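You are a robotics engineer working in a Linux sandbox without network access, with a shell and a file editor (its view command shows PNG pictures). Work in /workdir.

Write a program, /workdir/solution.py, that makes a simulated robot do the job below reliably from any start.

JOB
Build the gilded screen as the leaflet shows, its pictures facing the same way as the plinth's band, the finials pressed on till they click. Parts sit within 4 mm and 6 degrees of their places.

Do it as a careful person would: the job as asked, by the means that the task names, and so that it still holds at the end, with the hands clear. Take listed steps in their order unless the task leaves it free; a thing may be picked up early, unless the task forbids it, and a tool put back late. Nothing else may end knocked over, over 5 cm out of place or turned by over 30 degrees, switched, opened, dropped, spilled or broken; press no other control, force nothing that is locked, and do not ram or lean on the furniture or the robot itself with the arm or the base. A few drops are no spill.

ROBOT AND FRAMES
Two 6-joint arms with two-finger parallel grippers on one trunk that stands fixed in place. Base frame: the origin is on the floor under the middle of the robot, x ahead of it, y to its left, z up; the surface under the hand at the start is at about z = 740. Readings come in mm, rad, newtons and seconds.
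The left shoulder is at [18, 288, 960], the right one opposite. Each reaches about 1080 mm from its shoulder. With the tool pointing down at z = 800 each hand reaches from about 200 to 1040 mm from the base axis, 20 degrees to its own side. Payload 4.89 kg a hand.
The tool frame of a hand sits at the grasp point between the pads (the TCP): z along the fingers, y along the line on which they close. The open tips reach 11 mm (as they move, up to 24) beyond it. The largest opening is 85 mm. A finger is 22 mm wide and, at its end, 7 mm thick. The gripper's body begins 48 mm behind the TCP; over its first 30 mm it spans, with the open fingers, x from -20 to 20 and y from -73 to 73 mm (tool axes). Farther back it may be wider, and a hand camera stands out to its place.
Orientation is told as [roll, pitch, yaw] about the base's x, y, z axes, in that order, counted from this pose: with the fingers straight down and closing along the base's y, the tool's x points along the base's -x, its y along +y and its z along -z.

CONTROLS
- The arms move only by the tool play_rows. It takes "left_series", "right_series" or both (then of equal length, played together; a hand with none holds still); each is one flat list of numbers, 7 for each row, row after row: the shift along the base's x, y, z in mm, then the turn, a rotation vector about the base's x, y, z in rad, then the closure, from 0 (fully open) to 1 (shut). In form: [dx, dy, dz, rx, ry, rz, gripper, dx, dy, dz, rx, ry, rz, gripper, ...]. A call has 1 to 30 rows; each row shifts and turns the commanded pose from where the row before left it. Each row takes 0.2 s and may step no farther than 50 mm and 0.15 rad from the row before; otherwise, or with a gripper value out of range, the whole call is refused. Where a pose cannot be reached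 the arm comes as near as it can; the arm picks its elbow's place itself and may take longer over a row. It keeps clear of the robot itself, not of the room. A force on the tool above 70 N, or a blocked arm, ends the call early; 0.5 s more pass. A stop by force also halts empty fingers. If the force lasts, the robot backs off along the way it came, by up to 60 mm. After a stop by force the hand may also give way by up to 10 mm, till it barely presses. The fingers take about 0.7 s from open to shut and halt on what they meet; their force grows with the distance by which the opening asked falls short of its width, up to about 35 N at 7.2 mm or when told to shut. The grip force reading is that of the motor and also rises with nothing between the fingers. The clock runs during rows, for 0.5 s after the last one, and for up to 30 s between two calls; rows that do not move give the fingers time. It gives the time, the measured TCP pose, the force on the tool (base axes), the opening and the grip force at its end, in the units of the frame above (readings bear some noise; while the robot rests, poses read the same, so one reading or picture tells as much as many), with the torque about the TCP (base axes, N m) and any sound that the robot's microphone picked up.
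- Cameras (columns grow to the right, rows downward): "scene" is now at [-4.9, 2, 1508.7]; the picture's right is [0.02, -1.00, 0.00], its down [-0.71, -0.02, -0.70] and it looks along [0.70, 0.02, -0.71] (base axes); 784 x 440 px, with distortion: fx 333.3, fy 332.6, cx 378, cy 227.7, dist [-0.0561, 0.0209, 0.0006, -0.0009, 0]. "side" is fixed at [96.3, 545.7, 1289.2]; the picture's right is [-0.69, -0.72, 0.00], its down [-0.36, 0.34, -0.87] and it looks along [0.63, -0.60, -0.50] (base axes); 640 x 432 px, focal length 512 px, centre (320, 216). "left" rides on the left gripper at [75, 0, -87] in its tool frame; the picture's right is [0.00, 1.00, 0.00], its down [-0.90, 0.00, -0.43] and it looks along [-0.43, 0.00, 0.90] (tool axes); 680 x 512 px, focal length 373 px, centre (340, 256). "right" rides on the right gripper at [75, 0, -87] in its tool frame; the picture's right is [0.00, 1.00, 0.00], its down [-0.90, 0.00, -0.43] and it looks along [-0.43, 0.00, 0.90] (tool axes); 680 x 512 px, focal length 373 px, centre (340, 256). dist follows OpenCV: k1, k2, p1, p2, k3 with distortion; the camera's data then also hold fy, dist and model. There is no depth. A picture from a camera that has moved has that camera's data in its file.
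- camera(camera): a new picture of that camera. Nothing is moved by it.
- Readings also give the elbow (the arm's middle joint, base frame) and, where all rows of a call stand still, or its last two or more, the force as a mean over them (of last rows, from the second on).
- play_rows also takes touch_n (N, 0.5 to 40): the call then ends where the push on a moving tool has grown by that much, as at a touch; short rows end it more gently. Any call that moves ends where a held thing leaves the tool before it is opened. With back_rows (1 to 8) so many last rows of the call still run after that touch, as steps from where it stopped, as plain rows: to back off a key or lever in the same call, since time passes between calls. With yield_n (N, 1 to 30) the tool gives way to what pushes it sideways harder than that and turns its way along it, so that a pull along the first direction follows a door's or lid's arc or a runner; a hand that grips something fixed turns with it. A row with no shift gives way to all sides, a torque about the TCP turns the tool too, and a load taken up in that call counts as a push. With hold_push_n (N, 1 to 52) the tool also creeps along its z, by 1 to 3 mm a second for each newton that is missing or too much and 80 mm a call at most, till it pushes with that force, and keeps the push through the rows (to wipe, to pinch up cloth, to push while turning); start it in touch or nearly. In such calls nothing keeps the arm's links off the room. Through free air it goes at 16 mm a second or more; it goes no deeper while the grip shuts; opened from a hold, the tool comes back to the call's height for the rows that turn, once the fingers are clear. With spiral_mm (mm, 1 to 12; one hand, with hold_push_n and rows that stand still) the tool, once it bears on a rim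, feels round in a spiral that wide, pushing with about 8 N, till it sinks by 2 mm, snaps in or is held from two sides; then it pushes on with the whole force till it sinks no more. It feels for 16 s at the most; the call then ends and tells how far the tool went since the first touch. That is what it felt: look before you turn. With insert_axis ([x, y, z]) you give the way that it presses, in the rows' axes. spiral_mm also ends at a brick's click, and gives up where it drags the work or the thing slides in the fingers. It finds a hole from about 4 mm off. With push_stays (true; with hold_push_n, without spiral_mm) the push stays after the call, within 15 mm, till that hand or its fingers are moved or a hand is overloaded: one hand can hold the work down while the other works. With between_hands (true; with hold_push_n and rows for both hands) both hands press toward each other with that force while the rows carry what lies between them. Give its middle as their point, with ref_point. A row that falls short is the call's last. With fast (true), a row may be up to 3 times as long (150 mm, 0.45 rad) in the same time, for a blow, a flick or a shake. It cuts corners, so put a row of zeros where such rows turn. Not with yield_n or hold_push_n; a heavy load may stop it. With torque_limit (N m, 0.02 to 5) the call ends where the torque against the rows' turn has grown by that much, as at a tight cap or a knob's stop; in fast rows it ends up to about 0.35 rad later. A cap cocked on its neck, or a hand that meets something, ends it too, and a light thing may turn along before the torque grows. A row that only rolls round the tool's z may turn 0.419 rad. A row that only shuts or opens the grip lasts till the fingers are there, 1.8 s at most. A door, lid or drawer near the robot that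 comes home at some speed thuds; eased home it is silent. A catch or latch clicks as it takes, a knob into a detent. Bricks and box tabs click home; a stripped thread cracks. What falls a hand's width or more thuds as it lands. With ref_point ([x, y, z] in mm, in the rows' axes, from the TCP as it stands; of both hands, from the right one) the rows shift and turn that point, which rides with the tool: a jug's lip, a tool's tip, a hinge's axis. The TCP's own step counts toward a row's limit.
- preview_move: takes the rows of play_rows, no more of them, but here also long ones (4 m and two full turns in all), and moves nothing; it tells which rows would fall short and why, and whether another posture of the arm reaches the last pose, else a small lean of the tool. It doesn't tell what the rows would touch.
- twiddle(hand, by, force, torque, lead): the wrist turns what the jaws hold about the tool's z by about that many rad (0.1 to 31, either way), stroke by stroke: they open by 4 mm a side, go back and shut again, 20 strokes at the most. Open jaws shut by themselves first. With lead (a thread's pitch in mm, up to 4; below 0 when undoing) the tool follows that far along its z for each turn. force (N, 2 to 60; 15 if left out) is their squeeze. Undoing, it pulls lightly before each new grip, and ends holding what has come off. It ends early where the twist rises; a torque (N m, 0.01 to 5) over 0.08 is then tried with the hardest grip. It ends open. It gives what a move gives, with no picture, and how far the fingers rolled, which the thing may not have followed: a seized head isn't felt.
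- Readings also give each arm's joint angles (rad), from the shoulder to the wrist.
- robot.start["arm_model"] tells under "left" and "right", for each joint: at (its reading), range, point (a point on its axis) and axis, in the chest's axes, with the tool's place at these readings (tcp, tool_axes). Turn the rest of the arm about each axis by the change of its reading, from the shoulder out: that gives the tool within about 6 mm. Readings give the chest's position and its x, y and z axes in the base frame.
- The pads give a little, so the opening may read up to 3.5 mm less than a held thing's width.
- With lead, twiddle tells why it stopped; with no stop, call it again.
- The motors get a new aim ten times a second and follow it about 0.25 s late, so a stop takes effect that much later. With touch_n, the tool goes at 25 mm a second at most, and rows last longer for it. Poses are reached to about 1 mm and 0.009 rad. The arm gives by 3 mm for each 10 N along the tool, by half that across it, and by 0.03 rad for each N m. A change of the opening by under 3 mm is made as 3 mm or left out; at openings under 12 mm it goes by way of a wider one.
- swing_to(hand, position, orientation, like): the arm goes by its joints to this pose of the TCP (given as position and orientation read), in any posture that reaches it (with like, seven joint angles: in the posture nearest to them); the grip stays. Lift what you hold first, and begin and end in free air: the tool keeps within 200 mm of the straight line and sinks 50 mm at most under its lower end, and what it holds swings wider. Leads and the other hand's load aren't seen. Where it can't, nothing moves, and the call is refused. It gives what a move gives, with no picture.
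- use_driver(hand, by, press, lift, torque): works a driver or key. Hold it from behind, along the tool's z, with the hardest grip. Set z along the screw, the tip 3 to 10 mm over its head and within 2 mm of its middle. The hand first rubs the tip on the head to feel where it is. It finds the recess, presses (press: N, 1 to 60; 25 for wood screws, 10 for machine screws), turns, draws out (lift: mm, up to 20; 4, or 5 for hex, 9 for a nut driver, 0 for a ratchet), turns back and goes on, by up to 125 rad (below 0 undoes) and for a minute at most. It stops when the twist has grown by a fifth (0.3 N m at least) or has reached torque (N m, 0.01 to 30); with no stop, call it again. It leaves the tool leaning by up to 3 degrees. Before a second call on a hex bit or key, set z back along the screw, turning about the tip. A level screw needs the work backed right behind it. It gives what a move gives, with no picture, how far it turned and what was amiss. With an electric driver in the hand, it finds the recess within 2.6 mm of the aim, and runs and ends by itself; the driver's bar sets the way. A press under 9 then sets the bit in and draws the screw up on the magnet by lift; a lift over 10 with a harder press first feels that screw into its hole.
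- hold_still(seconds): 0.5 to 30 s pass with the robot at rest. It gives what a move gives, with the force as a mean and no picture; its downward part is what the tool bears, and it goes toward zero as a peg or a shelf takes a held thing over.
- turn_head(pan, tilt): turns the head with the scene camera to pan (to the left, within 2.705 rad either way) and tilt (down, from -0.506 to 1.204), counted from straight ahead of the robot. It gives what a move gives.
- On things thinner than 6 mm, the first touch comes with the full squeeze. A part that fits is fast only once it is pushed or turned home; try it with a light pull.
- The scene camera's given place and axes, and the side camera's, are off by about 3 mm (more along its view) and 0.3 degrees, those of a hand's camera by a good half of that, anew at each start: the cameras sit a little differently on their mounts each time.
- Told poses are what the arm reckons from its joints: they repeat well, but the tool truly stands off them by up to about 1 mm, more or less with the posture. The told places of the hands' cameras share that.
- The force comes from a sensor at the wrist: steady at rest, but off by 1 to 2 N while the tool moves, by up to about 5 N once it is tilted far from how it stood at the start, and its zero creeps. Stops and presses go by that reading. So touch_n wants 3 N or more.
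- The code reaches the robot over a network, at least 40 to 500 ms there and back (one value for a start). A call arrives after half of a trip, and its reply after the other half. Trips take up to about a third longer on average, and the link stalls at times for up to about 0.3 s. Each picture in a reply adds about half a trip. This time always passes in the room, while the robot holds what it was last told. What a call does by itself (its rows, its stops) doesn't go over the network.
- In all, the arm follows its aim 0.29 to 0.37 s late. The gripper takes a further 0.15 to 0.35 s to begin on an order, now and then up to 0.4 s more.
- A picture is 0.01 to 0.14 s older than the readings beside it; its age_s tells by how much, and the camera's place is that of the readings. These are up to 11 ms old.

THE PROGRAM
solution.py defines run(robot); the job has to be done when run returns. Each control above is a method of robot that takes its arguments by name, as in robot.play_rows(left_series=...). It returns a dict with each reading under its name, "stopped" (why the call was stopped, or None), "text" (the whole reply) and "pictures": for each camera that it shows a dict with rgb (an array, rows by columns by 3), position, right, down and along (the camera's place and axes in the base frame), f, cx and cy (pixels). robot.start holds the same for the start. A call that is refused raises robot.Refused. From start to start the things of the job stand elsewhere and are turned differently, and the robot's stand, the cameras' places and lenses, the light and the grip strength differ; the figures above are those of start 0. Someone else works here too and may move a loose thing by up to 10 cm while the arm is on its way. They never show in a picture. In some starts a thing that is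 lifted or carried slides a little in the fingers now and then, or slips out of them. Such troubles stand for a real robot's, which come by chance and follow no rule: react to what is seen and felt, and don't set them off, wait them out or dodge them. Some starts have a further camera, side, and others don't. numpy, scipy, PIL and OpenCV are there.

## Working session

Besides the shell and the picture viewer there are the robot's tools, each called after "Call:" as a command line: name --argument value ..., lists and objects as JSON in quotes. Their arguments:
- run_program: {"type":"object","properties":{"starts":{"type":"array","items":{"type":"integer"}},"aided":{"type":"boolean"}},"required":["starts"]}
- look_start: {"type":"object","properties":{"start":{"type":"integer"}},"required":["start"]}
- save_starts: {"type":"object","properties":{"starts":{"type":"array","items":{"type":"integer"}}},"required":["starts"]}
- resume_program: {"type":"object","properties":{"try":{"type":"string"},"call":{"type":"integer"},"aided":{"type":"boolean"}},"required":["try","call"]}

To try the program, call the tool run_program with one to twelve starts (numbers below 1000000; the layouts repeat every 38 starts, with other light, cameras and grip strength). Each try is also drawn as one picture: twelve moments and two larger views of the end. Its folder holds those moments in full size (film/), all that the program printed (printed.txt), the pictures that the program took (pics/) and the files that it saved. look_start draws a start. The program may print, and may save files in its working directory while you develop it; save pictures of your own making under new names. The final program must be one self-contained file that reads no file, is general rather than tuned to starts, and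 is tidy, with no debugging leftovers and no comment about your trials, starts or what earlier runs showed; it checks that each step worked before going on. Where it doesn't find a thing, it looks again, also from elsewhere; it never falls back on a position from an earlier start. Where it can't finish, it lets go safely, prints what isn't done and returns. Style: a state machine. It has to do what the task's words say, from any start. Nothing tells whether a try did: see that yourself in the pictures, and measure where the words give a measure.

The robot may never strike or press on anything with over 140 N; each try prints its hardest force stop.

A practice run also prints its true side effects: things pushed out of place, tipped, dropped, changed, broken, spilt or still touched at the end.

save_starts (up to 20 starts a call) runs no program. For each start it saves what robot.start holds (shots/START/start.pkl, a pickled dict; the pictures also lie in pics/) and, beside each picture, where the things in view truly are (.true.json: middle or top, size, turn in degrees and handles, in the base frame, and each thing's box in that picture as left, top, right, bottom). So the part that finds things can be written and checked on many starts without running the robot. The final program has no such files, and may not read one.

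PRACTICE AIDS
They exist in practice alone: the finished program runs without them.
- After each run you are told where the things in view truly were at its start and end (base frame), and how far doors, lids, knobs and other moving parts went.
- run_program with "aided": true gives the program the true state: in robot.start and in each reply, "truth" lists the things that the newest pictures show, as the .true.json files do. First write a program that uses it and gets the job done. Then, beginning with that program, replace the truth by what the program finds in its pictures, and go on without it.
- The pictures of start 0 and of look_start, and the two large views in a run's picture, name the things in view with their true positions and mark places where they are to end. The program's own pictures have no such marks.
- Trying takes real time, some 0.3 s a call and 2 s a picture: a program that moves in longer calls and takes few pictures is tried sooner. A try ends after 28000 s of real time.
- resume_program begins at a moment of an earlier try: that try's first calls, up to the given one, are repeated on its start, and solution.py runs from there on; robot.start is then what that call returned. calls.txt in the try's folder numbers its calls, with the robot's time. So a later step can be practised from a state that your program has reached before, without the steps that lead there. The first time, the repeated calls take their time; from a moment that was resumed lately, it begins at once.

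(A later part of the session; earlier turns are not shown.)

```bash
cd /workdir && cat src/a_head.py src/b_geom.py src/c_shape.py src/d_parts.py
```

```text
"""Builds the gilded screen: posts, green panels, rails, pictures, beam, finials, crest.

Every part is found by fitting its outline to pictures of the hand cameras, is measured again
in the fingers before it is set in, and is looked at once more when it has been let go.
Lengths are in mm and angles in rad; a pose is a 4 x 4 matrix in the robot's base frame.
"""
import copy
import enum
import functools
import itertools

import cv2
import numpy as np
from scipy.spatial.transform import Rotation


# ------------------------------------------------------------------ poses and boxes

X, Y, Z = np.eye(3)
QUARTER = np.pi / 2


def pose(position=(0, 0, 0), turn=(0, 0, 0)):
    """A pose from a position and a rotation vector or matrix."""
    turn = np.asarray(turn, float)
    result = np.eye(4)
    result[:3, :3] = turn if turn.ndim == 2 else cv2.Rodrigues(turn)[0]
    result[:3, 3] = position
    return result


def spin(axis, angle):
    return pose(turn=np.asarray(axis, float) * angle)


def inverse(frame):
    return np.linalg.inv(frame)


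def apply(frame, points):
    return np.asarray(points, float) @ frame[:3, :3].T + frame[:3, 3]


def shifted(frame, shift):
    """The pose moved along the base's axes."""
    return pose(shift) @ frame


def about(frame, point, turn):
    """The pose turned about one of its own points by a rotation vector in the base's axes."""
    pivot = pose(apply(frame, point))
    return pivot @ pose(turn=turn) @ inverse(pivot) @ frame


def turn_between(start, end):
    """The rotation vector, in the base's axes, that leads from one pose to another."""
    return Rotation.from_matrix(end[:3, :3] @ start[:3, :3].T).as_rotvec()


def unit(vector):
    return vector / (np.linalg.norm(vector, axis=-1, keepdims=True) + 1e-12)


def norm(vector):
    return float(np.linalg.norm(vector))


def cross(a, b):
    """The cross product of two single vectors; much quicker than numpy's."""
    return np.array([a[1] * b[2] - a[2] * b[1], a[2] * b[0] - a[0] * b[2], a[0] * b[1] - a[1] * b[0]])


def box(x, y, z, frame=None):
    """A box, as its pose and half sizes, from its ranges along the axes of a frame."""
    ranges = np.array([x, y, z], float)
    middle = pose(ranges.mean(1))
    return (middle if frame is None else frame @ middle), np.abs(ranges[:, 1] - ranges[:, 0]) / 2


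def placed(frame, boxes):
    return [(frame @ middle, half) for middle, half in boxes]


def corners(boxes):
    signs = np.array(list(itertools.product((-1, 1), repeat=3)))
    return np.vstack([apply(middle, signs * half) for middle, half in boxes])


def in_boxes(points, boxes):
    """The points in the frame of each box (3 x boxes x points), and the half sizes."""
    frames, half = map(np.array, zip(*boxes))
    local = frames[:, :3, :3].swapaxes(1, 2) @ (points.T - frames[:, :3, 3:])
    return np.ascontiguousarray(local.swapaxes(0, 1)), half.T[..., None]


def distance_to(points, boxes):
    """How far each point is from the nearest box; below 0 inside."""
    if not boxes:
        return np.full(len(points), np.inf)
    local, half = in_boxes(points, boxes)
    beyond = np.abs(local) - half
    return (np.linalg.norm(np.maximum(beyond, 0), axis=0) + np.minimum(beyond.max(0), 0)).min(0)


def hidden(eye, points, boxes, shrink=0.15):
    """Which of the points the boxes hide from the eye."""
    if not boxes or not len(points):
        return np.zeros(len(points), bool)
    if len(points) > 2000:
        return np.concatenate([hidden(eye, half, boxes, shrink) for half in np.array_split(points, 2)])
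    local, half = in_boxes(np.vstack([eye, points]), boxes)
    pace = 1 / (local[..., 1:] - local[..., :1] + 1e-9)
    middle, depth = -local[..., :1] * pace, (half - shrink) * np.abs(pace)
    enter, leave = (middle - depth).max(0), (middle + depth).min(0)
    return (np.maximum(enter, 0) < np.minimum(leave, 1)).any(0)


def in_sight(eye, point, radius, boxes):
    """Those boxes that may hide something within radius of a point."""
    if not boxes:
        return []
    local, half = in_boxes(np.linspace(eye, point, int(norm(point - eye) / 20) + 2), boxes)
    near = (np.abs(local) - half).max(0).min(1) < radius + 10
    return [solid for solid, keep in zip(boxes, near) if keep]


def gaps(movers, obstacles):
    """How far each moving box is at least from the nearest obstacle; below 0 where they overlap."""
    (first, half), (second, other) = (map(np.array, zip(*boxes)) for boxes in (movers, obstacles))
    turn = first[:, None, :3, :3].swapaxes(2, 3) @ second[:, :3, :3]
    apart = (second[:, :3, 3] - first[:, None, :3, 3]) @ first[:, :3, :3]
    half, other = np.broadcast_arrays(half[:, None], other)
    result = np.full(apart.shape[:2], -np.inf)
    for beyond in (np.abs(apart) - half - np.einsum('abij,abj->abi', np.abs(turn), other),
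                   np.abs(np.einsum('abi,abij->abj', apart, turn)) - other
                   - np.einsum('abi,abij->abj', half, np.abs(turn))):
        result = np.maximum(result, np.linalg.norm(np.maximum(beyond, 0), axis=2)
                            + np.minimum(beyond.max(2), 0))
    near = result < 25
    axes = unit(np.cross(np.eye(3)[:, None], turn[near].swapaxes(1, 2)[:, None]).reshape(-1, 9, 3))
    beyond = (np.abs(axes @ apart[near][..., None]) - np.abs(axes) @ half[near][..., None]
              - np.abs(axes @ turn[near]) @ other[near][..., None])[..., 0]
    beyond[np.linalg.norm(axes, axis=2) < 0.5] = -np.inf
    result[near] = np.maximum(result[near], beyond.max(1, initial=-np.inf))
    return result.min(1)


def facing(position, along, across):
    """The pose whose z points along one direction, with its y as near as can be to another."""
    side = unit(cross(across, along))
    return pose(position, np.stack([side, cross(along, side), along], 1))


def heading(angle):
    return np.array([np.cos(angle), np.sin(angle), 0.0])


def angle_between(first, second):
    return float(np.arccos(np.clip(first @ second, -1, 1)))


def lattice(*ranges):
    """All shifts made of steps along some directions; each range is (direction, extent, step)."""
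    shifts = np.zeros((1, 3))
    for direction, extent, step in ranges:
        steps = np.arange(-round(extent / step), round(extent / step) + 1) * step
        shifts = (shifts[:, None] + steps[None, :, None] * direction).reshape(-1, 3)
    return shifts


# ------------------------------------------------------------------ shapes

def line(start, end, step=2.5):
    """Points along a straight edge, each with its direction."""
    start, end = np.array(start, float), np.array(end, float)
    count = max(2, round(norm(end - start) / step))
    share = (np.arange(count) + 0.5)[:, None] / count
    return np.hstack([start + share * (end - start), np.tile(unit(end - start), (count, 1))])


def circle(radius, frame, count=20):
    angle = (np.arange(count) + 0.5) * 2 * np.pi / count
    outward = np.stack([np.cos(angle), np.sin(angle), 0 * angle], 1)
    return np.hstack([apply(frame, radius * outward), np.cross(Z, outward) @ frame[:3, :3].T])


def box_edges(solid, step=2.5):
    middle, half = solid
    edges = []
    for axis in range(3):
        for signs in itertools.product((-1, 1), repeat=2):
            start, end = (apply(middle, np.insert(signs, axis, side) * half) for side in (-1, 1))
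            edges.append(line(start, end, min(max(step, half[axis] / 12), 6)))
    return np.vstack(edges)


class Lathe:
    """A body of revolution about the z axis of a frame; its profile lists (z, radius)."""

    def __init__(self, profile, frame=np.eye(4), count=24):
        self.frame = frame
        profile = np.array(profile, float)
        run = unit(np.diff(profile, axis=0))
        normals = np.stack([-run[:, 1], run[:, 0]], 1)
        self.flanks = np.array([
            [*(a + (b - a) * (i + 0.5) / parts), *normal]
            for a, b, normal in zip(profile, profile[1:], normals) if abs(normal[1]) > 0.1
            for parts in [max(1, round(norm(b - a) / 1.5))] for i in range(parts)])
        self.rings = np.vstack([circle(r, pose((0, 0, z)), count) for z, r in profile[1:-1]])
        self.before, self.after = np.repeat(normals[:-1], count, 0), np.repeat(normals[1:], count, 0)

    def outline(self, eye):
        """The silhouette and the creases that an eye sees."""
        eye = apply(inverse(self.frame), eye)
        z, radius, axial, radial = self.flanks.T
        cosine = (radius - axial / radial * (eye[2] - z)) / (np.hypot(*eye[:2]) + 1e-9)
        edges = []
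        for side in (-1, 1):
            angle = np.arctan2(eye[1], eye[0]) + side * np.arccos(np.clip(cosine, -1, 1))
            cos, sin = np.cos(angle), np.sin(angle)
            edges.append(np.stack([radius * cos, radius * sin, z, -axial * cos, -axial * sin, radial],
                                  1)[np.abs(cosine) < 0.98])
        sight = eye - self.rings[:, :3]
        sight = np.stack([sight[:, 2], (sight * np.cross(self.rings[:, 3:], Z)).sum(1)], 1)
        first, second = (sight * self.before).sum(1) > 0, (sight * self.after).sum(1) > 0
        sharp = (self.before * self.after).sum(1) < 0.3
        edges = np.vstack(edges + [self.rings[(first != second) | (sharp & first)]])
        return np.hstack([apply(self.frame, edges[:, :3]), edges[:, 3:] @ self.frame[:3, :3].T])


class Shape:
    """A part made of boxes and turned bodies, with marks: further lines on its faces."""

    def __init__(self, boxes=(), lathes=(), marks=(), cores=(), hull=()):
        self.lathes = lathes
        self.cores = list(boxes) + list(cores)
        self.hull = list(hull) or list(boxes)
        self.edges = np.vstack([self.true_edges(solid, list(boxes)) for solid in boxes]
                               + list(marks) + [np.zeros((0, 6))])
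        self.points = np.vstack([self.edges[:, :3]] + [apply(lathe.frame, lathe.rings[:, :3]) for lathe in lathes])
        self.reach = max((norm(middle[:3, 3]) + norm(half) for middle, half in self.hull), default=0)

    @staticmethod
    def true_edges(solid, boxes):
        """The edges of one box that remain edges when all boxes are joined."""
        edges = box_edges(solid)
        first = np.roll(np.abs(edges[:, 3:]), 1, 1) * 0.05
        second = np.roll(first, 1, 1)
        filled = sum((distance_to(edges[:, :3] + a * first + b * second, boxes) < 0).astype(int)
                     for a in (-1, 1) for b in (-1, 1))
        return edges[filled % 2 == 1]

    def within(self, boxes):
        """The same shape, partly hidden by boxes that go with it."""
        shape = copy.copy(self)
        shape.cores = self.cores + boxes
        return shape

    def outline(self, eye, every=1):
        """Points and directions of the edges that an eye in the part's frame sees."""
        edges = np.vstack([self.edges] + [lathe.outline(eye) for lathe in self.lathes])[::every]
        return edges[~hidden(eye, edges[:, :3], self.cores)]



# ------------------------------------------------------------------ the kit

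# The jig's frame lies in the middle of the plinth's top; the band faces its -x.
PITCH = 82.0
POST_YS = PITCH * np.array([-1.5, -0.5, 0.5, 1.5])
BAY_YS = PITCH * np.array([-1.0, 0.0, 1.0])
BOARD_TOP, TABLE_TOP = -30.0, -42.0


def frame_marks(corner, first, second, step=2.0):
    """The four sides of a rectangle."""
    corners = np.array(corner, float) + np.array([0 * first, first, first + second, second, 0 * first])
    return np.vstack([line(a, b, step) for a, b in zip(corners, corners[1:])])


def spots(middle, *ranges):
    return np.array(middle, float) + lattice(*ranges)


PLINTH = Shape([box((-50, 50), (-150, 150), (BOARD_TOP, 0))],
               marks=[frame_marks((-8.6, y - 6.1, 0), 17.2 * X, 12.2 * Y, 1.2) for y in POST_YS]
               + [frame_marks((-50, -140, -20), 280 * Y, 16 * Z, 8)],
               cores=[box((x - 12, x + 12), (y - 19, y + 19), (BOARD_TOP, BOARD_TOP + 6))
                      for x in (-48, 48) for y in (-141, 141)])
BOARD = box((-168, 130), (-395, 400), (TABLE_TOP - 100, BOARD_TOP))
UNSEEN_POSTS = box((40, 130), (-395, 400), (BOARD_TOP, 160))
CLUTTER = [box((-130, 130), (y, 1200), (TABLE_TOP, TABLE_TOP + height)) for y, height in ((465, 55), (495, 115))]
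UNSEEN = box((350, 1500), (-1200, 1200), (0, 960))
TABLE = box((-600, 900), (-1200, 1200), (TABLE_TOP - 100, TABLE_TOP))
LEAFLET = Shape(marks=[frame_marks((0, -210, 0), 420 * Y, 297 * Z, 8)],
                hull=[box((-12, 110), (-228, 228), (-30, 315))])


class Grasp:
    """A pose of the tool in a part's frame, with the part's width there and a cost."""

    def __init__(self, tool, width, cost):
        self.tool, self.width, self.cost = tool, width, cost


def pinch(closing, width, anchors, bites, cost=0.0, count=24):
    """Grasps that close along one axis of a part, coming from all round that axis.

    Each anchor is (point, cost); each bite is (how far the tips reach past the point, how far
    the point lies beside the pads' middle, cost).
    """
    first = -Z if abs(closing[2]) < 0.5 else X
    grasps = []
    for angle, side, (point, far), (depth, aside, poor) in itertools.product(
            np.arange(count) * 2 * np.pi / count, (1, -1), anchors, bites):
        tool = facing(point, apply(spin(closing, angle), first), side * closing)
        grasps.append(Grasp(tool @ pose((aside, 0, depth - finger_tip(width))), width, cost + far + poor))
    return grasps


class Rest:
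    """A way in which a part stands or lies, with a point of it that then shows a telling paint."""

    def __init__(self, turn, height, paint, key, holder=(), fallen=False):
        self.frame = shifted(turn, -apply(turn, key))
        self.key_height = height - self.frame[2, 3]
        self.paint, self.holder, self.fallen = paint, list(holder), fallen
        self.doubt = 0.1 if fallen else -0.05 if holder else 0


class Kind:
    """One sort of part, in the frame that it has in the finished screen.

    paints:  (paint, points, normal) of its faces
    rests:   the ways in which it can stand or lie, the usual one first
    twins:   the turns that leave it looking the same
    stroke:  how far above its seat it first meets what takes it
    sinks:   how far it may slide down its grooves by itself where the hand can't follow
    peek:    how far in front of its slot it is first held, since it hides the slot from its hand
    motif:   points that its picture covers, and leaves bare when it is upside down
    """

    def __init__(self, name, count, shape, paints, rests, grasps, twins, stroke, sinks=0, peek=0, motif=()):
        self.name, self.count, self.shape, self.paints = name, count, shape, paints
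        self.rests, self.grasps, self.twins = rests, grasps, twins
        self.stroke, self.sinks, self.peek, self.motif = stroke, sinks, peek, motif
        self.two_faced = any(normal is None or normal[0] > 0 for _, _, normal in paints)
        self.centre = shape.hull[0][0][:3, 3]
        self.radius = norm(shape.hull[0][1])
        points = corners(shape.hull)
        self.sole = points[points[:, 2] < points[:, 2].min() + 1]

    def lookalikes(self, frame):
        """A pose and those that look much the same from afar."""
        if self is FINIAL:
            return [about(frame, self.centre, turn * np.pi / 4 * Z) for turn in range(8)]
        if self is RAIL:
            rolled = [about(frame, self.centre, side * QUARTER * frame[:3, 1]) for side in (-1, 1)]
            return [frame, max(rolled, key=lambda other: other[2, 2])]
        return [frame]

    def rolls(self, frame):
        return self is FINIAL and abs(frame[2, 2]) < 0.7

    def unrolled(self, frame):
        """The same pose, but with its y level if the part looks the same however it is rolled."""
        return facing(frame[:3, 3], frame[:3, 2], cross(Z, frame[:3, 2])) if self.rolls(frame) else frame

    def righting(self, frame):
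        """The smallest turn after which the part would rest on a level surface."""
        if self.rolls(frame):
            return unit(cross(Z, frame[:3, 2])) * (FINIAL_LEAN - angle_between(frame[:3, 2], Z))
        up = max(frame[:3, :3].T, key=lambda axis: abs(axis[2]))
        return cross(up, Z) * np.sign(up[2])

    def levers(self, frame, axes):
        """How far the part reaches out from each of three axes through its centre."""
        arms = (corners(self.shape.hull) - self.centre) @ frame[:3, :3].T
        return np.array([np.linalg.norm(np.cross(arms, axis), axis=1).max() for axis in axes[:3, :3].T])

    def sigma(self, frame, level, upright):
        """Bounds on shifts and turns for a part whose ends are unsure by so many mm."""
        turns = np.array([upright, upright, level]) / self.levers(frame, UPRIGHT)
        return np.array([level, level, upright, *np.minimum(turns, 0.15)])

    def slack(self, scale):
        """Bounds on how the part may have slid between the pads, along and about the tool's axes."""
        rocking = 0.06 if self is FINIAL else 0.01
        return np.array([3 * scale, 0.5, 3 * scale, rocking, 0.06 * scale, rocking])

    def moved(self, first, second):
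        """How far the ends of the part have moved between two poses; a finial may have rolled."""
        points = [(0, 0, 0), (0, 0, 35)] if self is FINIAL else corners(self.shape.hull)
        return np.linalg.norm(apply(first, points) - apply(second, points), axis=1).max()


UPRIGHT, HALF_TURN = np.eye(4), spin(Z, np.pi)
ON_BACK, ON_FACE, ON_SIDE = spin(Y, QUARTER), spin(Y, -QUARTER), spin(X, QUARTER)
FINIAL_LEAN = 1.484
LOW_BITES = [(0, 0), (4, 0.5), (-4, 0.5)]


def bites(*depths):
    """Bites of these depths, the first being the best, in the pads' middle or beside it."""
    return [(depth, aside, 0.4 * rank + cost) for rank, depth in enumerate(depths)
            for aside, cost in LOW_BITES]


def post():
    flanges = [box(side * np.array(x), (-11, 11), z) for side in (-1, 1)
               for x, z in (((4.7, 11), (0, 124)), ((7, 11), (124, 130)))]
    shape = Shape(flanges + [box((-4.7, 4.7), (-6, 6), (0, 130)), box((-8, 8), (-5.5, 5.5), (-20, 0))],
                  [Lathe([(130, 0), (130, 4), (156, 4), (160, 2.2), (160, 0)], count=10)],
                  [line((x, y, 6), (x, y, 125), 4) for x in (-11, 11) for y in (-6.25, 6.25)],
                  hull=[box((-11, 11), (-11, 11), (0, 130)), box((-4, 4), (-4, 4), (130, 160)),
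                        box((-8, 8), (-5.5, 5.5), (-20, 0))])
    paints = [('gilt', spots((0, 0, 146), (Z, 8, 4)), None)]
    paints += [('gilt', spots((11 * side, 0, 70), (Z, 45, 15)), side * X) for side in (-1, 1)]
    anchors = [((0, 0, z), cost) for z, cost in ((116, 0), (100, 1), (65, 2), (30, 3))]
    return Kind('post', 4, shape, paints,
                [Rest(UPRIGHT, 26, 'gilt', (-11, 0, 45), [box((-22, 22), (-28, 28), (-26, 0))]),
                 Rest(UPRIGHT, 20, 'gilt', (0, 0, 146), fallen=True),
                 *(Rest(turn, 11, 'gilt', (0, 0, 146), fallen=True) for turn in (ON_BACK, ON_SIDE))],
                pinch(X, 22, anchors, bites(20, 9)) + pinch(Y, 22, anchors, bites(20, 9), 1.0),
                [UPRIGHT, HALF_TURN], stroke=20)


def panel(name, count, paint, height, stroke, sinks, stripes=(), rear='pale', plain=(-27, 27), motif=()):
    shape = Shape([box((-4, 4), (-34, 34), (0, height))],
                  marks=[line((-4, y, 2), (-4, y, height - 2), 3) for y in (-32, 32)]
                  + [line((-4, -30, z), (-4, 30, z), 4) for z in stripes])
    face = np.vstack([spots((-4, y, height / 2 + 4), (Z, height / 2 - 12, 4)) for y in plain])
    top = [((0, y, height), abs(y) / 5) for y in (0, -6, 6)]
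    grasps = (pinch(X, 8, top, [(20, 0, 0), (13, 0, 0.3), (10, 0, 0.8)], count=72)
              + pinch(X, 8, [((0, -22, height / 2), 0), ((0, 22, height / 2), 0), ((0, 0, 8), 0)],
                      [(10, 0, 0)], 2.0)
              + pinch(Y, 68, [((0, 0, z), 0) for z in (12, height / 2, height - 12)],
                      [(12, 0, 0), (2.8, 0, 1.0)], 2.0))
    key = (-4, 24, height - 13)
    return Kind(name, count, shape, [(paint, face, -X)] + [(paint, face * (-1, 1, 1), X)] * (rear == paint),
                [Rest(UPRIGHT, 4, paint, key, [box((-12, 12), (-42.5, 42.5), (-4, 12))]),
                 Rest(UPRIGHT, 0, paint, key, fallen=True), Rest(ON_BACK, 4, paint, key, fallen=True),
                 Rest(ON_FACE, 4, rear, (4, 0, height / 2), fallen=True)],
                grasps, [UPRIGHT], stroke, sinks, motif=[(-4, side * y, z) for y, z in motif for side in (-1, 1)])


def rail():
    shape = Shape([box((-9, 9), (-28, 28), (0, 16)), box((-4, 4), (-34, 34), (0, 16))],
                  marks=[circle(2, pose((x, y, 8), QUARTER * Y), 4) for x in (-9, 9)
                         for y in np.arange(-3, 4) * 7.5])
    along = [((0, y, 8), abs(y) / 8) for y in (0, -17, 17)]
    paints = [('shiny', spots((6.5 * side, 0, 8 + 8 * up), (Y, 20, 10)), up * Z) for side in (-1, 1) for up in (-1, 1)]
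    paints += [('shiny', spots((9 * side, 0, z), (Y, 20, 10)), side * X) for side in (-1, 1) for z in (3.5, 12.5)]
    paints += [('ruby', spots((9 * side, 0, 8), (Y, 22.5, 7.5)), side * X) for side in (-1, 1)]
    return Kind('rail', 3, shape, paints,
                [Rest(turn, height, 'shiny', (0, 0, 8))
                 for turn, height in ((UPRIGHT, 0), (ON_BACK, 9), (spin(X, 0.33), 8.5))],
                pinch(X, 18, along, bites(5.5, 2.5, -1)) + pinch(Z, 16, along, bites(6.5, 3, 0), 0.5)
                + pinch(Y, 68, along[:1], bites(5.5, 2.5, -1), 1.5),
                [UPRIGHT, HALF_TURN], stroke=90, sinks=22)


def beam():
    marks = [circle(4.55, pose((0, y, 18)), 14) for y in POST_YS]
    marks.append(frame_marks((-4.3, -12.25, 18), 8.6 * X, 24.5 * Y, 1.5))
    along = [((0, y, 9), abs(y) / 15) for y in (0, -15, 15, -40, 40, -70, 70)]
    return Kind('beam', 1, Shape([box((-14, 14), (-145, 145), (0, 18))], marks=marks),
                [('dark', spots((0, 0, 9) + 9 * side * Z, (X, 9, 9), (Y, 120, 30)), side * Z) for side in (-1, 1)],
                [Rest(UPRIGHT, 0, 'dark', (0, 22, 18)), Rest(ON_BACK, 14, 'gilt', (-14, 0, 9), fallen=True)],
                pinch(X, 28, along, bites(6.5, 3.5, 0, -4.2)) + pinch(Z, 18, along, bites(11, 4), 0.5),
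                [UPRIGHT, HALF_TURN], stroke=30, peek=45)


def finial():
    profile = [(0, 0), (0, 9), (12, 9), (15, 10.1), (18.5, 10.4), (21.5, 10.1), (26, 7.7), (30, 4.7), (35, 0)]
    shape = Shape(lathes=[Lathe(profile)], marks=[circle(4.1, UPRIGHT, 14)], cores=[box((-6, 6), (-6, 6), (0, 20))],
                  hull=[box((-9.5, 9.5), (-9.5, 9.5), (0, 27)), box((-4, 4), (-4, 4), (27, 35))])
    round_bites = [(8.7, 0, 0), (14, 0, 0.1), (6, 0, 0.8)] + [
        (depth, side * aside, cost) for depth, aside, cost in ((7, 2.5, 0.3), (6.2, 5, 0.7)) for side in (-1, 1)]
    grasps = [grasp for angle in np.arange(12) * np.pi / 12
              for grasp in pinch(heading(angle), 20.8, [((0, 0, 18), 0)], round_bites)]
    grasps += pinch(Z, 35, [((0, 0, 17.5), 0)], bites(8, 6) + [(6, 7, 1), (6, -7, 1)], 2.0)
    return Kind('finial', 4, shape, [('shiny', spots((0, 0, 15), (Z, 8, 8), (X, 4, 4), (Y, 4, 4)), None)],
                [Rest(spin(Y, FINIAL_LEAN), 9, 'gilt', (0, 0, 15)), Rest(UPRIGHT, 0, 'gilt', (0, 0, 15))],
                grasps, [spin(Z, angle) for angle in np.arange(24) * np.pi / 12], stroke=12)


def crest():
    sun, tenon = pose((0, 0, 28.5), QUARTER * Y), box((-4, 4), (-12, 12), (-12, 0))
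    turns = [sun @ spin(Z, angle) for angle in np.arange(12) * np.pi / 6]
    rays = [line(apply(turn, (12.5, 2.3 * side, face)), apply(turn, (20, 0.2 * side, face)))
            for turn in turns for side in (-1, 1) for face in (-4, 4)]
    shape = Shape([box((-4.5, 4.5), (-20, 20), (0, 7.5)), tenon], [Lathe([(-4, 0), (-4, 25), (4, 25), (4, 0)], sun, 60)],
                  rays, [box((-24, 24), (-6.4, 6.4), (-4, 4), turn) for turn in turns[:6]],
                  hull=[box((-4, 4), (-25, 25), (0, 53.5)), tenon])
    rim = circle(23, sun, 8)[:, :3]
    disc = [((0, 0, 28.5), 0)]
    return Kind('crest', 1, shape, [('gilt', rim, None)],
                [Rest(UPRIGHT, 17, 'gilt', (0, 0, 51), [box((-12, 12), (-21, 21), (-17, 0))]),
                 Rest(UPRIGHT, 12, 'gilt', (0, 0, 51), fallen=True), Rest(ON_BACK, 4, 'gilt', (0, 0, 51), fallen=True),
                 Rest(spin(X, -1.382), 19.6, 'gilt', (0, -22, 32.5), fallen=True)],
                pinch(X, 8, disc, [(-3, 0, 0), (-15.5, 0, 1)]) + pinch(Y, 50, disc, [(2.8, 0, 0), (10, 0, 0)], 2.0),
                [UPRIGHT], stroke=12, peek=30)


POST, RAIL, BEAM, FINIAL, CREST = post(), rail(), beam(), finial(), crest()
GREEN = panel('green panel', 3, 'green', 40, stroke=130, sinks=40, stripes=(34, 36.5), rear='green', plain=(-22, 0, 22))
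LILY, OLIVE, STAR = (panel(name, 1, paint, 73, stroke=74, sinks=0, motif=motif) for name, paint, motif in (
    ('lily panel', 'red', [(13, 44), (17, 45), (13, 48), (13, 41), (3.5, 56), (3.5, 60)]),
    ('olive panel', 'gilt', [(19, 49), (16, 47), (14, 42), (9.5, 56), (9, 52), (12, 38)]),
    ('star panel', 'blue', [(10, 42), (13, 42), (15, 42), (6, 48), (0.5, 55), (0.5, 58)])))
KINDS = [POST, GREEN, LILY, STAR, OLIVE, CREST, BEAM, RAIL, FINIAL]


class Slot:
    """A place in the screen; its anchors are the slots of the parts that take this one."""

    def __init__(self, kind, y, z, anchors=()):
        self.kind, self.seat, self.anchors = kind, pose((0, y, z)), anchors
        self.joint = np.array([0, y, z + kind.stroke + kind.sole[0, 2]])
        self.filled = False


def leaflet_steps():
    """The slots, step by step as the leaflet shows them."""
    posts = [Slot(POST, y, 0) for y in POST_YS]
    top = Slot(BEAM, 0, 130, posts)
    greens, rails, pictures = ([Slot(kind, y, z, posts[i:i + 2]) for i, (y, kind) in enumerate(zip(BAY_YS, kinds))]
                               for z, kinds in ((0, [GREEN] * 3), (40, [RAIL] * 3), (56, [STAR, OLIVE, LILY])))
    finials = [Slot(FINIAL, y, 148, [anchor]) for y, anchor in zip(POST_YS, posts)]
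    return [posts, greens, rails, pictures, [top], finials, [Slot(CREST, 0, 148, [top])]]
```

```bash
cd /workdir && cat src/j_job.py
```

```text
# ------------------------------------------------------------------ the job

class State(enum.Enum):
    PREPARE = 'calibrate the hand cameras and clear the view'
    LOCATE = 'find the jig from afar'
    SURVEY = 'look over the whole table'
    SEARCH = 'look round for a part that is not where it was'
    CHOOSE = 'pick the next slot, its part and the grasp'
    APPROACH = 'come near the part and see where it lies'
    GRASP = 'take the part and lift it'
    HAND_OVER = 'pass the part to the other hand'
    REPLAN = 'plan anew for the part as it is held'
    CARRY = 'bring the part over its slot'
    ALIGN = 'line the part up by sight'
    PROBE = 'feel for the mouth of the slot'
    INSERT = 'lower the part by touch'
    SNAP = 'push the finial on till it clicks'
    RELEASE = 'let go and draw back'
    CHECK = 'see whether the part sits'
    INSPECT = 'take a closer look at a part that does not seem to sit'
    PRESS = 'press the part home with a finger tip'
    REVIEW = 'see whether the finials and the crest are still on'
    RECOVER = 'get clear after a trouble'
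    SET_DOWN = 'lay the part down on a free spot'
    FINISH = 'take the hands away'
    DONE = 'done'


MOST_TROUBLES = 14
MOST_SURVEYS = 4
MOST_PRESSES = 2
# How far above its seat a part may be seen and still count as home.
HOME = 3.5
HEAD_TURNS = ((0, 0.79), (0.35, 0.7), (-0.35, 0.7), (0, 0.55))
# Where a part is tried, in turn, round the place that it was aimed at; sight is least sure along x.
PROBES = sorted(lattice((X, 2, 1), (Y, 1, 1)), key=lambda offset: norm(offset * (1, 2.1, 1)))


class Job:
    """The state machine: each state is a method that returns the next state."""

    def __init__(self, robot):
        self.link = Link(robot)
        self.hands = [Hand(side, self.link) for side in ('left', 'right')]
        self.hands[0].other, self.hands[1].other = self.hands[::-1]
        self.scene = None
        self.plan = None
        self.seat = None
        self.lost_at = self.doubted = self.suspects = None
        self.finished = {}
        self.surveys = self.troubles = self.presses = 0

    def run(self, state=State.PREPARE):
        while state is not State.DONE:
            try:
                state = getattr(self, state.name.lower())()
            except (Trouble, ValueError) as trouble:
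                print(f'While trying to {state.value}: {trouble}.')
                self.troubles += 1
                if state is State.FINISH:
                    break
                state = State.FINISH if self.troubles > MOST_TROUBLES + 3 else State.RECOVER
        steps = self.scene.steps if self.scene else leaflet_steps()
        left = [slot.kind.name for step in steps for slot in step if slot not in self.finished]
        print('Not done: ' + ', '.join(left) + '.' if left else 'The screen is built.')

    @property
    def hand(self):
        """The hand that holds the part of the plan, or is to take it."""
        return self.plan.legs[0].hand

    def park(self, *hands):
        for hand in hands:
            if apart(hand.tool, hand.home) > 20:
                hand.travel(hand.home, self.scene.obstacles())

    # Finding things

    def overview(self):
        return View(self.link.call('camera', camera='scene')['pictures']['scene'])

    def look_from(self, targets):
        """Takes a picture of each (point, direction of sight, distance) with the hand that does it best."""
        scene, shots, tours = self.scene, [], {hand: [] for hand in self.hands}
        obstacles = scene.obstacles() + placed(scene.jig, [UNSEEN_POSTS] if scene.missing(POST) else [])
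        for target, sight, distance in targets:
            offers = [(cost + norm(hand.arm.base - target) / 500 + farther / 100, tool, hand)
                      for hand in self.hands for farther in (0, 25)
                      for cost, tool in itertools.islice(hand.viewpoints(
                          target, distance + farther, obstacles, lambda eye: 4 * angle_between(unit(target - eye), sight),
                          hand.home), 1)]
            if offers:
                _, tool, hand = min(offers, key=lambda offer: offer[0])
                tours[hand].append(tool)
        self.park(*self.hands)
        for hand, tools in tours.items():
            while tools:
                tools.sort(key=lambda tool: apart(tool, hand.tool))
                if hand.visit([(0, tools.pop(0))], obstacles):
                    shots.append((hand, hand.look()))
            hand.travel(hand.home, obstacles)
        if not shots:
            raise Trouble('no hand gets to where it could see')
        return shots

    def prepare(self):
        for hand in self.hands:
            hand.calibrate()
            hand.goes(hand.home, [UNSEEN])
        return State.LOCATE

    def locate(self):
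        for pan, tilt in HEAD_TURNS:
            self.link.call('turn_head', pan=pan, tilt=tilt)
            view = self.overview()
            jig, quality = find_plinth(view)
            if quality > 0.35:
                self.scene = self.scene or Scene(jig)
                self.scene.jig = jig
                self.scene.find_leaflet([view])
                return State.SURVEY
        raise Trouble('the plinth is nowhere to be seen')

    def survey(self):
        scene, turn = self.scene, heading(0.9 * self.surveys * (-1) ** self.surveys)
        self.surveys += 1
        shots = self.look_from([(apply(scene.jig, (x, y, BOARD_TOP)), np.sin(lean) * turn - np.cos(lean) * Z, 300)
                                for x, lean in ((-140, 0.37), (-10, 0.6), (100, 0.15))
                                for y in (-350, -180, -10, 150, 300, 440)])
        views = [view for _, view in shots]
        if not scene.find_jig(views):
            return State.LOCATE if self.surveys < MOST_SURVEYS else State.FINISH
        for hand in self.hands:
            own = [view for owner, view in shots if owner is hand]
            hand.neutral = scene.board_tint(own, hand.neutral)
            for view in own:
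                view.neutral = hand.neutral
        scene.find_leaflet(views + [self.overview()])
        scene.take_stock(views, scene.ground(), thorough=self.surveys > 1 or bool(scene.built()))
        return State.SURVEY if self.surveys < 2 and any(map(scene.missing, KINDS)) else State.CHOOSE

    def search(self):
        middle = apply(inverse(self.scene.jig), self.lost_at) * (1, 1, 0) + BOARD_TOP * Z
        shots = self.look_from([(apply(self.scene.jig, middle + 50 * heading(turn)),
                                 unit(-0.5 * heading(turn) - Z), 280) for turn in np.pi / 4 + np.arange(4) * QUARTER])
        self.scene.take_stock([view for _, view in shots], self.scene.ground(middle, (170, 170)))
        return State.SURVEY if any(map(self.scene.missing, KINDS)) and not self.surveys else State.CHOOSE

    def lose(self, place):
        """Notes that the part of the plan has to be found again, about at this place."""
        print(f'Looking for the {self.plan.part.kind.name} again.')
        if self.plan.part in self.scene.parts:
            self.scene.parts.remove(self.plan.part)
        self.lost_at, self.plan = place, None
        self.troubles += 1
        return State.SEARCH

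    # Taking a part

    def choose(self):
        scene, self.plan, self.presses = self.scene, None, 0
        if self.doubted:
            # A part that was let go in its slot and has turned up nowhere else must be there.
            self.doubted.filled, self.doubted = scene.missing(self.doubted.kind) > 0, None
        slots = scene.next_slots()
        if self.troubles > MOST_TROUBLES:
            return State.FINISH
        if not slots:
            return State.REVIEW
        parts = [part for part in scene.parts if part.kind in [slot.kind for slot in slots]]
        middle = np.mean([part.centre for part in parts] or [0 * X], 0)
        slots.sort(key=lambda slot: -norm(apply(scene.jig, slot.joint) - middle))
        for squeeze in (0, SQUEEZE):
            self.plan = best_plan([[Planner(self.hands, scene, part, slot, squeeze)
                                    for part in parts if part.kind is slot.kind] for slot in slots])
            if self.plan:
                return State.APPROACH
        return State.SURVEY if self.surveys < MOST_SURVEYS else State.FINISH

    def approach(self):
        scene, hand, part, legs = self.scene, self.hand, self.plan.part, self.plan.legs
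        grasp, planned, views = legs[0].grasp, part.pose, []
        hand.tried.append(part.pose @ grasp.tool)
        self.park(hand.other)
        for close in (False, True):
            standoff = back(part.pose @ grasp.tool, STANDOFF)
            if close:
                hand.travel(standoff, scene.obstacles(), legs[0].opening)
            elif not hand.visit(self.side_views(part, standoff), scene.obstacles()):
                continue
            views.append(hand.look())
            if not scene.follow(part, views, 1.2 if len(views) > 1 else 3, 1.2):
                return self.lose(part.centre)
            if part.kind.moved(planned, part.pose) > 3:
                cost, leg = Planner(self.hands, scene, part, self.plan.slot, legs[0].squeeze).take(hand, grasp)
                if cost == np.inf:
                    self.troubles += 1
                    return State.CHOOSE
                legs[0] = leg
        hand.asked = legs[0].opening
        return State.GRASP

    def side_views(self, part, standoff):
        """Poses from which the hand sees a part from another side than at its standoff."""
        marks, in_way = apply(part.pose, part.kind.shape.points[::10]), self.scene.solids(part)
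        own, face = unit(part.centre - apply(standoff, CAMERA)), part.pose[:3, 0]

        def cost(eye):
            sight = unit(part.centre - eye)
            return (4 * hidden(eye, marks, in_way).mean() + 3 * max(sight @ own - 0.5, 0) + 2 * (sight[2] + 0.75) ** 2
                    - 0.5 * sight[0] - (sight @ face if part.holder or part.kind.motif else 0))

        return self.hand.viewpoints(part.centre, 150 + 0.8 * part.kind.radius, self.scene.obstacles(), cost, standoff)

    def grasp(self):
        hand, part, grasp = self.hand, self.plan.part, self.plan.legs[0].grasp
        hand.seize(part, grasp)
        self.scene.parts.remove(part)
        hand.move(raised(hand.tool, 40), step=8)
        return self.onward()

    def onward(self):
        if self.plan.twin is None:
            return State.SET_DOWN
        return State.HAND_OVER if len(self.plan.legs) > 1 else State.CARRY

    def has_slid(self):
        """Whether the part lies so differently in the fingers that the plan may not hold."""
        return self.plan.part.kind.moved(inverse(self.plan.legs[0].grasp.tool), self.hand.grip) > 7

    def hand_over(self):
        giver, leg, part = self.hand, self.plan.legs[1], self.plan.part
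        taker, kind, obstacles = leg.hand, part.kind, self.scene.obstacles()
        self.park(taker)
        giver.travel(leg.meeting @ inverse(giver.grip), obstacles)
        taker.travel(back(leg.meeting @ leg.grasp.tool, CLEAR), obstacles, leg.opening)
        views = [taker.look(), giver.look()]
        held, quality = best_polish(kind, giver.tool @ giver.grip, views, [], [kind.slack(1), kind.slack(3)],
                                    giver.tool)
        if quality < 0.4:
            raise Trouble(f'the {kind.name} is not to be seen in the fingers')
        part.pose = giver.regrip(held)
        if self.has_slid():
            return State.REPLAN
        taker.seize(part, leg.grasp)
        self.plan.legs.pop(0)
        giver.let_go()
        self.park(giver)
        return self.onward()

    def replan(self):
        plan = Planner(self.hands, self.scene, self.plan.part, self.plan.slot).from_hand(self.hand)
        if plan is None:
            return State.SET_DOWN
        self.plan = plan
        return self.onward()

    # Setting a part in

    def tool_at(self, height):
        """The pose of the tool that holds the part so far above its seat."""
        return raised(self.seat @ self.plan.twin, height) @ inverse(self.hand.grip)

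    def carry(self):
        slot = self.plan.slot
        self.seat = self.scene.jig @ slot.seat
        above = self.tool_at(slot.kind.stroke + HOVER)
        self.hand.travel(shifted(above, -slot.kind.peek * self.seat[:3, 0]), self.scene.obstacles())
        self.post_watcher(self.hand, self.tool_at(self.plan.sink))
        return State.ALIGN

    def post_watcher(self, hand, low):
        """Brings the idle hand's camera to where it sees the joint, clear of the hand on its way down to low."""
        scene, slot = self.scene, self.plan.slot
        joint = apply(scene.jig, slot.joint)
        swept = hand.body() + hand.boxes(low, WIDEST) + hand.boxes(back(low, CLEAR), WIDEST)
        in_way = gripper_boxes(hand.tool, hand.opening) + scene.solids(slot)
        held = corners(placed(raised(self.seat, slot.kind.stroke + HOVER), slot.kind.shape.hull))
        marks = np.vstack([held[held[:, 2] < joint[2] + 60], joint + lattice((X, 12, 12), (Y, 12, 12)) + Z])
        own = unit(joint - apply(hand.tool, CAMERA))

        def cost(eye):
            sight = unit(joint - eye)
            return (4 * hidden(eye, marks, in_way).mean() + 2 * (sight @ own) ** 2 + 1.5 * sight[1] ** 2
                    + 2 * (sight[2] + 0.5) ** 2)

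        places = hand.other.viewpoints(joint + 5 * Z, max(200, 1.9 * slot.kind.radius), scene.obstacles() + swept,
                                       cost, hand.other.home)
        if not hand.other.visit(places, scene.obstacles()):
            self.park(hand.other)

    def views_of_slot(self):
        joint = apply(self.scene.jig, self.plan.slot.joint)
        return [hand.look() for hand in (self.hand, self.hand.other) if norm(hand.tool[:3, 3] - joint) < 300]

    def align(self):
        hand, slot = self.hand, self.plan.slot
        kind = slot.kind
        for _ in range(6):
            views = self.views_of_slot()
            held, self.seat, quality = self.scene.measure(
                views, slot, hand.tool @ hand.grip, [kind.slack(1), kind.slack(3)], hand.tool)
            if quality < 0.4:
                raise Trouble(f'the {kind.name} is not to be seen in the fingers')
            held = hand.regrip(right_way_up(kind, held, views, self.scene.solids()))
            if self.has_slid():
                return State.REPLAN
            goal = self.tool_at(kind.stroke + 4)
            miss = np.linalg.norm(apply(goal @ hand.grip, kind.sole) - apply(held, kind.sole), axis=1).max()
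            hand.aim(goal)
            if miss < 2.5:
                return State.PROBE
        raise Trouble(f'the {kind.name} could not be lined up')

    def probe(self):
        hand, above = self.hand, self.hand.tool
        self.link.heard.clear()
        for offset in PROBES:
            if offset.any():
                hand.move(shifted(above, offset), step=1)
            if hand.feel(raised(hand.tool, -10), 5, step=1) < 1.5:
                self.seat = shifted(self.seat, offset)
                return State.INSERT
            hand.move(raised(hand.tool, above[2, 3] - hand.tool[2, 3]), step=2)
        raise Trouble(f'the {self.plan.slot.kind.name} did not go in')

    def insert(self):
        hand, kind, sink = self.hand, self.plan.slot.kind, self.plan.sink
        if kind.stroke > sink + 20:
            hand.feel(self.tool_at(sink + 5), 8)
        low = self.tool_at(sink)[2, 3]
        hand.feel(raised(hand.tool, low - hand.tool[2, 3] - (0 if sink else 5)), 5, step=1)
        if hand.tool[2, 3] > low + (6 if kind is FINIAL else 4.5):
            raise Trouble(f'the {kind.name} stuck on its way down')
        return State.SNAP if kind is FINIAL else State.RELEASE

    def snap(self):
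        for force in (20, 30):
            if not self.link.clicked():
                self.hand.feel(raised(self.hand.tool, -14), force, step=1)
        return State.RELEASE

    def release(self):
        self.plan.slot.filled = True
        slid = max(self.tool_at(self.plan.sink)[2, 3] - self.hand.tool[2, 3], 0)
        self.hand.let_go(self.plan.legs[0].grasp.width, slid + (5 if self.plan.slot.kind is FINIAL else 2))
        return State.CHECK

    def height_over_seat(self, plan, views):
        """How far above its seat the views show a part; None if they don't show it in line with the seat."""
        scene, slot, twin = self.scene, plan.slot, plan.twin
        kind, self.seat = slot.kind, scene.jig @ slot.seat
        found, self.seat, quality = scene.measure(
            views, slot, self.seat @ twin, [[0.3, 0.3, rise, 0.01, 0.01, 0.01] for rise in (1.5, kind.stroke / 2)])
        offset = apply(found, kind.centre) - apply(self.seat @ twin, kind.centre)
        if (quality < 0.35 or paint_share(kind, found, views, scene.solids(slot)) < 0.45 or offset[2] < -5
                or norm(offset[:2]) > 4 or angle_between(found[:3, 2], Z) > np.radians(6)):
            return None
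        plan.part.pose = found
        return offset[2]

    def sits(self, height):
        """Whether a part seen at this height is home; a finial has to have clicked or to have been pressed."""
        if height is None or height > HOME:
            return False
        return self.plan.slot.kind is not FINIAL or self.link.clicked() or self.presses > 0

    def accept(self):
        self.finished[self.plan.slot], self.troubles, self.surveys = self.plan, 0, 0
        for hand in self.hands:
            hand.tried, hand.by_touch = [], False
        return State.CHOOSE

    def check(self):
        views = self.views_of_slot()
        return self.accept() if views and self.sits(self.height_over_seat(self.plan, views)) else State.INSPECT

    def inspect(self):
        slot, part = self.plan.slot, self.plan.part
        middle = apply(self.seat, slot.kind.centre)
        shots = self.look_from([(middle, unit(X + aside * Y - 0.6 * Z), 200 + slot.kind.radius) for aside in (-0.5, 0.5)])
        height = self.height_over_seat(self.plan, [view for _, view in shots])
        if self.sits(height):
            return self.accept()
        if height is None:
            slot.filled, self.doubted = False, slot
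            return self.lose(middle)
        if self.presses < MOST_PRESSES:
            return State.PRESS
        print(f'The {slot.kind.name} does not sit; taking it again.')
        slot.filled, part.holder = False, []
        self.scene.parts.append(part)
        self.troubles += 1
        return State.CHOOSE

    def press(self):
        scene, slot, part = self.scene, self.plan.slot, self.plan.part
        self.presses += 1
        top = apply(part.pose, part.kind.centre)
        top[2] = corners(part.hull)[:, 2].max()
        depth = min(part.pose[2, 3] - self.seat[2, 3], 25)
        hand, tool = pressing_pose(self.hands, top, depth, scene.obstacles(slot))
        self.plan.legs[0].hand = hand
        hand.travel(raised(tool, STANDOFF), scene.obstacles() + part.hull, 0)
        self.post_watcher(hand, raised(tool, -depth))
        hand.feel(raised(tool, -depth - 5), 8, step=2)
        for force in (25, 40) if part.kind is FINIAL else (14,):
            if not self.link.clicked():
                hand.feel(raised(hand.tool, -18), force, step=1)
        hand.move(raised(tool, STANDOFF), step=8)
        hand.spread(WIDEST, scene.obstacles() + part.hull)
        return State.CHECK

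    def review(self):
        if self.suspects is None:
            plans = [plan for slot, plan in self.finished.items() if slot.kind in (FINIAL, CREST)]
            self.suspects = [plan for plan in plans if plan.slot.kind is FINIAL and self.link.popped]
            shots = self.look_from([(apply(self.scene.jig, (0, y, 140)), unit(X - 0.5 * Z), 270) for y in (-50, 50)])
            for plan in plans:
                height = self.height_over_seat(plan, [copy.copy(view) for _, view in shots])
                if plan not in self.suspects and (height is None or height > HOME):
                    self.suspects.append(plan)
        if not self.suspects:
            return State.FINISH
        self.plan = self.finished.pop(self.suspects.pop().slot)
        self.seat = self.scene.jig @ self.plan.slot.seat
        self.link.heard.clear()
        return State.INSPECT

    # Troubles

    def recover(self):
        if self.scene is None:
            return State.LOCATE if self.troubles < 3 else State.DONE
        if self.plan is None:
            return State.CHOOSE
        hand, slot, part = self.hand, self.plan.slot, self.plan.part
        if not hand.other.part and hand.other.asked == 0:
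            hand.other.let_go(WIDEST)
        if part in self.scene.parts:
            if gaps(placed(hand.tool, finger_boxes(hand.opening)), part.hull).min() < 15:
                hand.let_go(self.plan.legs[0].opening - RELEASE)
            return State.CHOOSE
        self.seat = self.scene.jig @ slot.seat
        held = hand.tool @ hand.grip
        near = self.plan.twin is not None and norm((apply(held, part.kind.centre) - self.seat[:3, 3])[:2]) < 25
        if not hand.part:
            if hand.asked == 0 and hand.opening > 4 and not slot.filled:
                # The part has slid through the fingers and hangs by a thinner end.
                self.lower(hand)
            hand.let_go(hand.opening if slot.filled else self.plan.legs[0].grasp.width)
            slot.filled = near or slot.filled
            return State.CHECK if slot.filled else self.lose(held[:3, 3])
        if near:
            hand.move(raised(hand.tool, max(self.tool_at(slot.kind.stroke + HOVER)[2, 3] - hand.tool[2, 3], 0)), step=5)
        return State.SET_DOWN if self.troubles % 3 == 0 or self.troubles > MOST_TROUBLES else State.REPLAN

    def lower(self, hand):
        """Goes straight down till what the hand holds stands on something."""
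        hand.feel(raised(hand.tool, self.scene.jig[2, 3] + TABLE_TOP - hand.tool[2, 3]), 4, step=2)

    def set_down(self):
        hand, part = self.hand, self.plan.part
        tool = resting_pose(hand, self.scene)
        hand.travel(raised(tool, 20), self.scene.obstacles())
        hand.feel(raised(tool, -12), 4, step=1.5)
        place = apply(hand.tool @ hand.grip, part.kind.centre)
        hand.let_go()
        return self.lose(place)

    def finish(self):
        for hand in self.hands:
            if hand.part:
                self.lower(hand)
                hand.let_go()
        self.park(*self.hands)
        return State.DONE


def run(robot):
    Job(robot).run()
```

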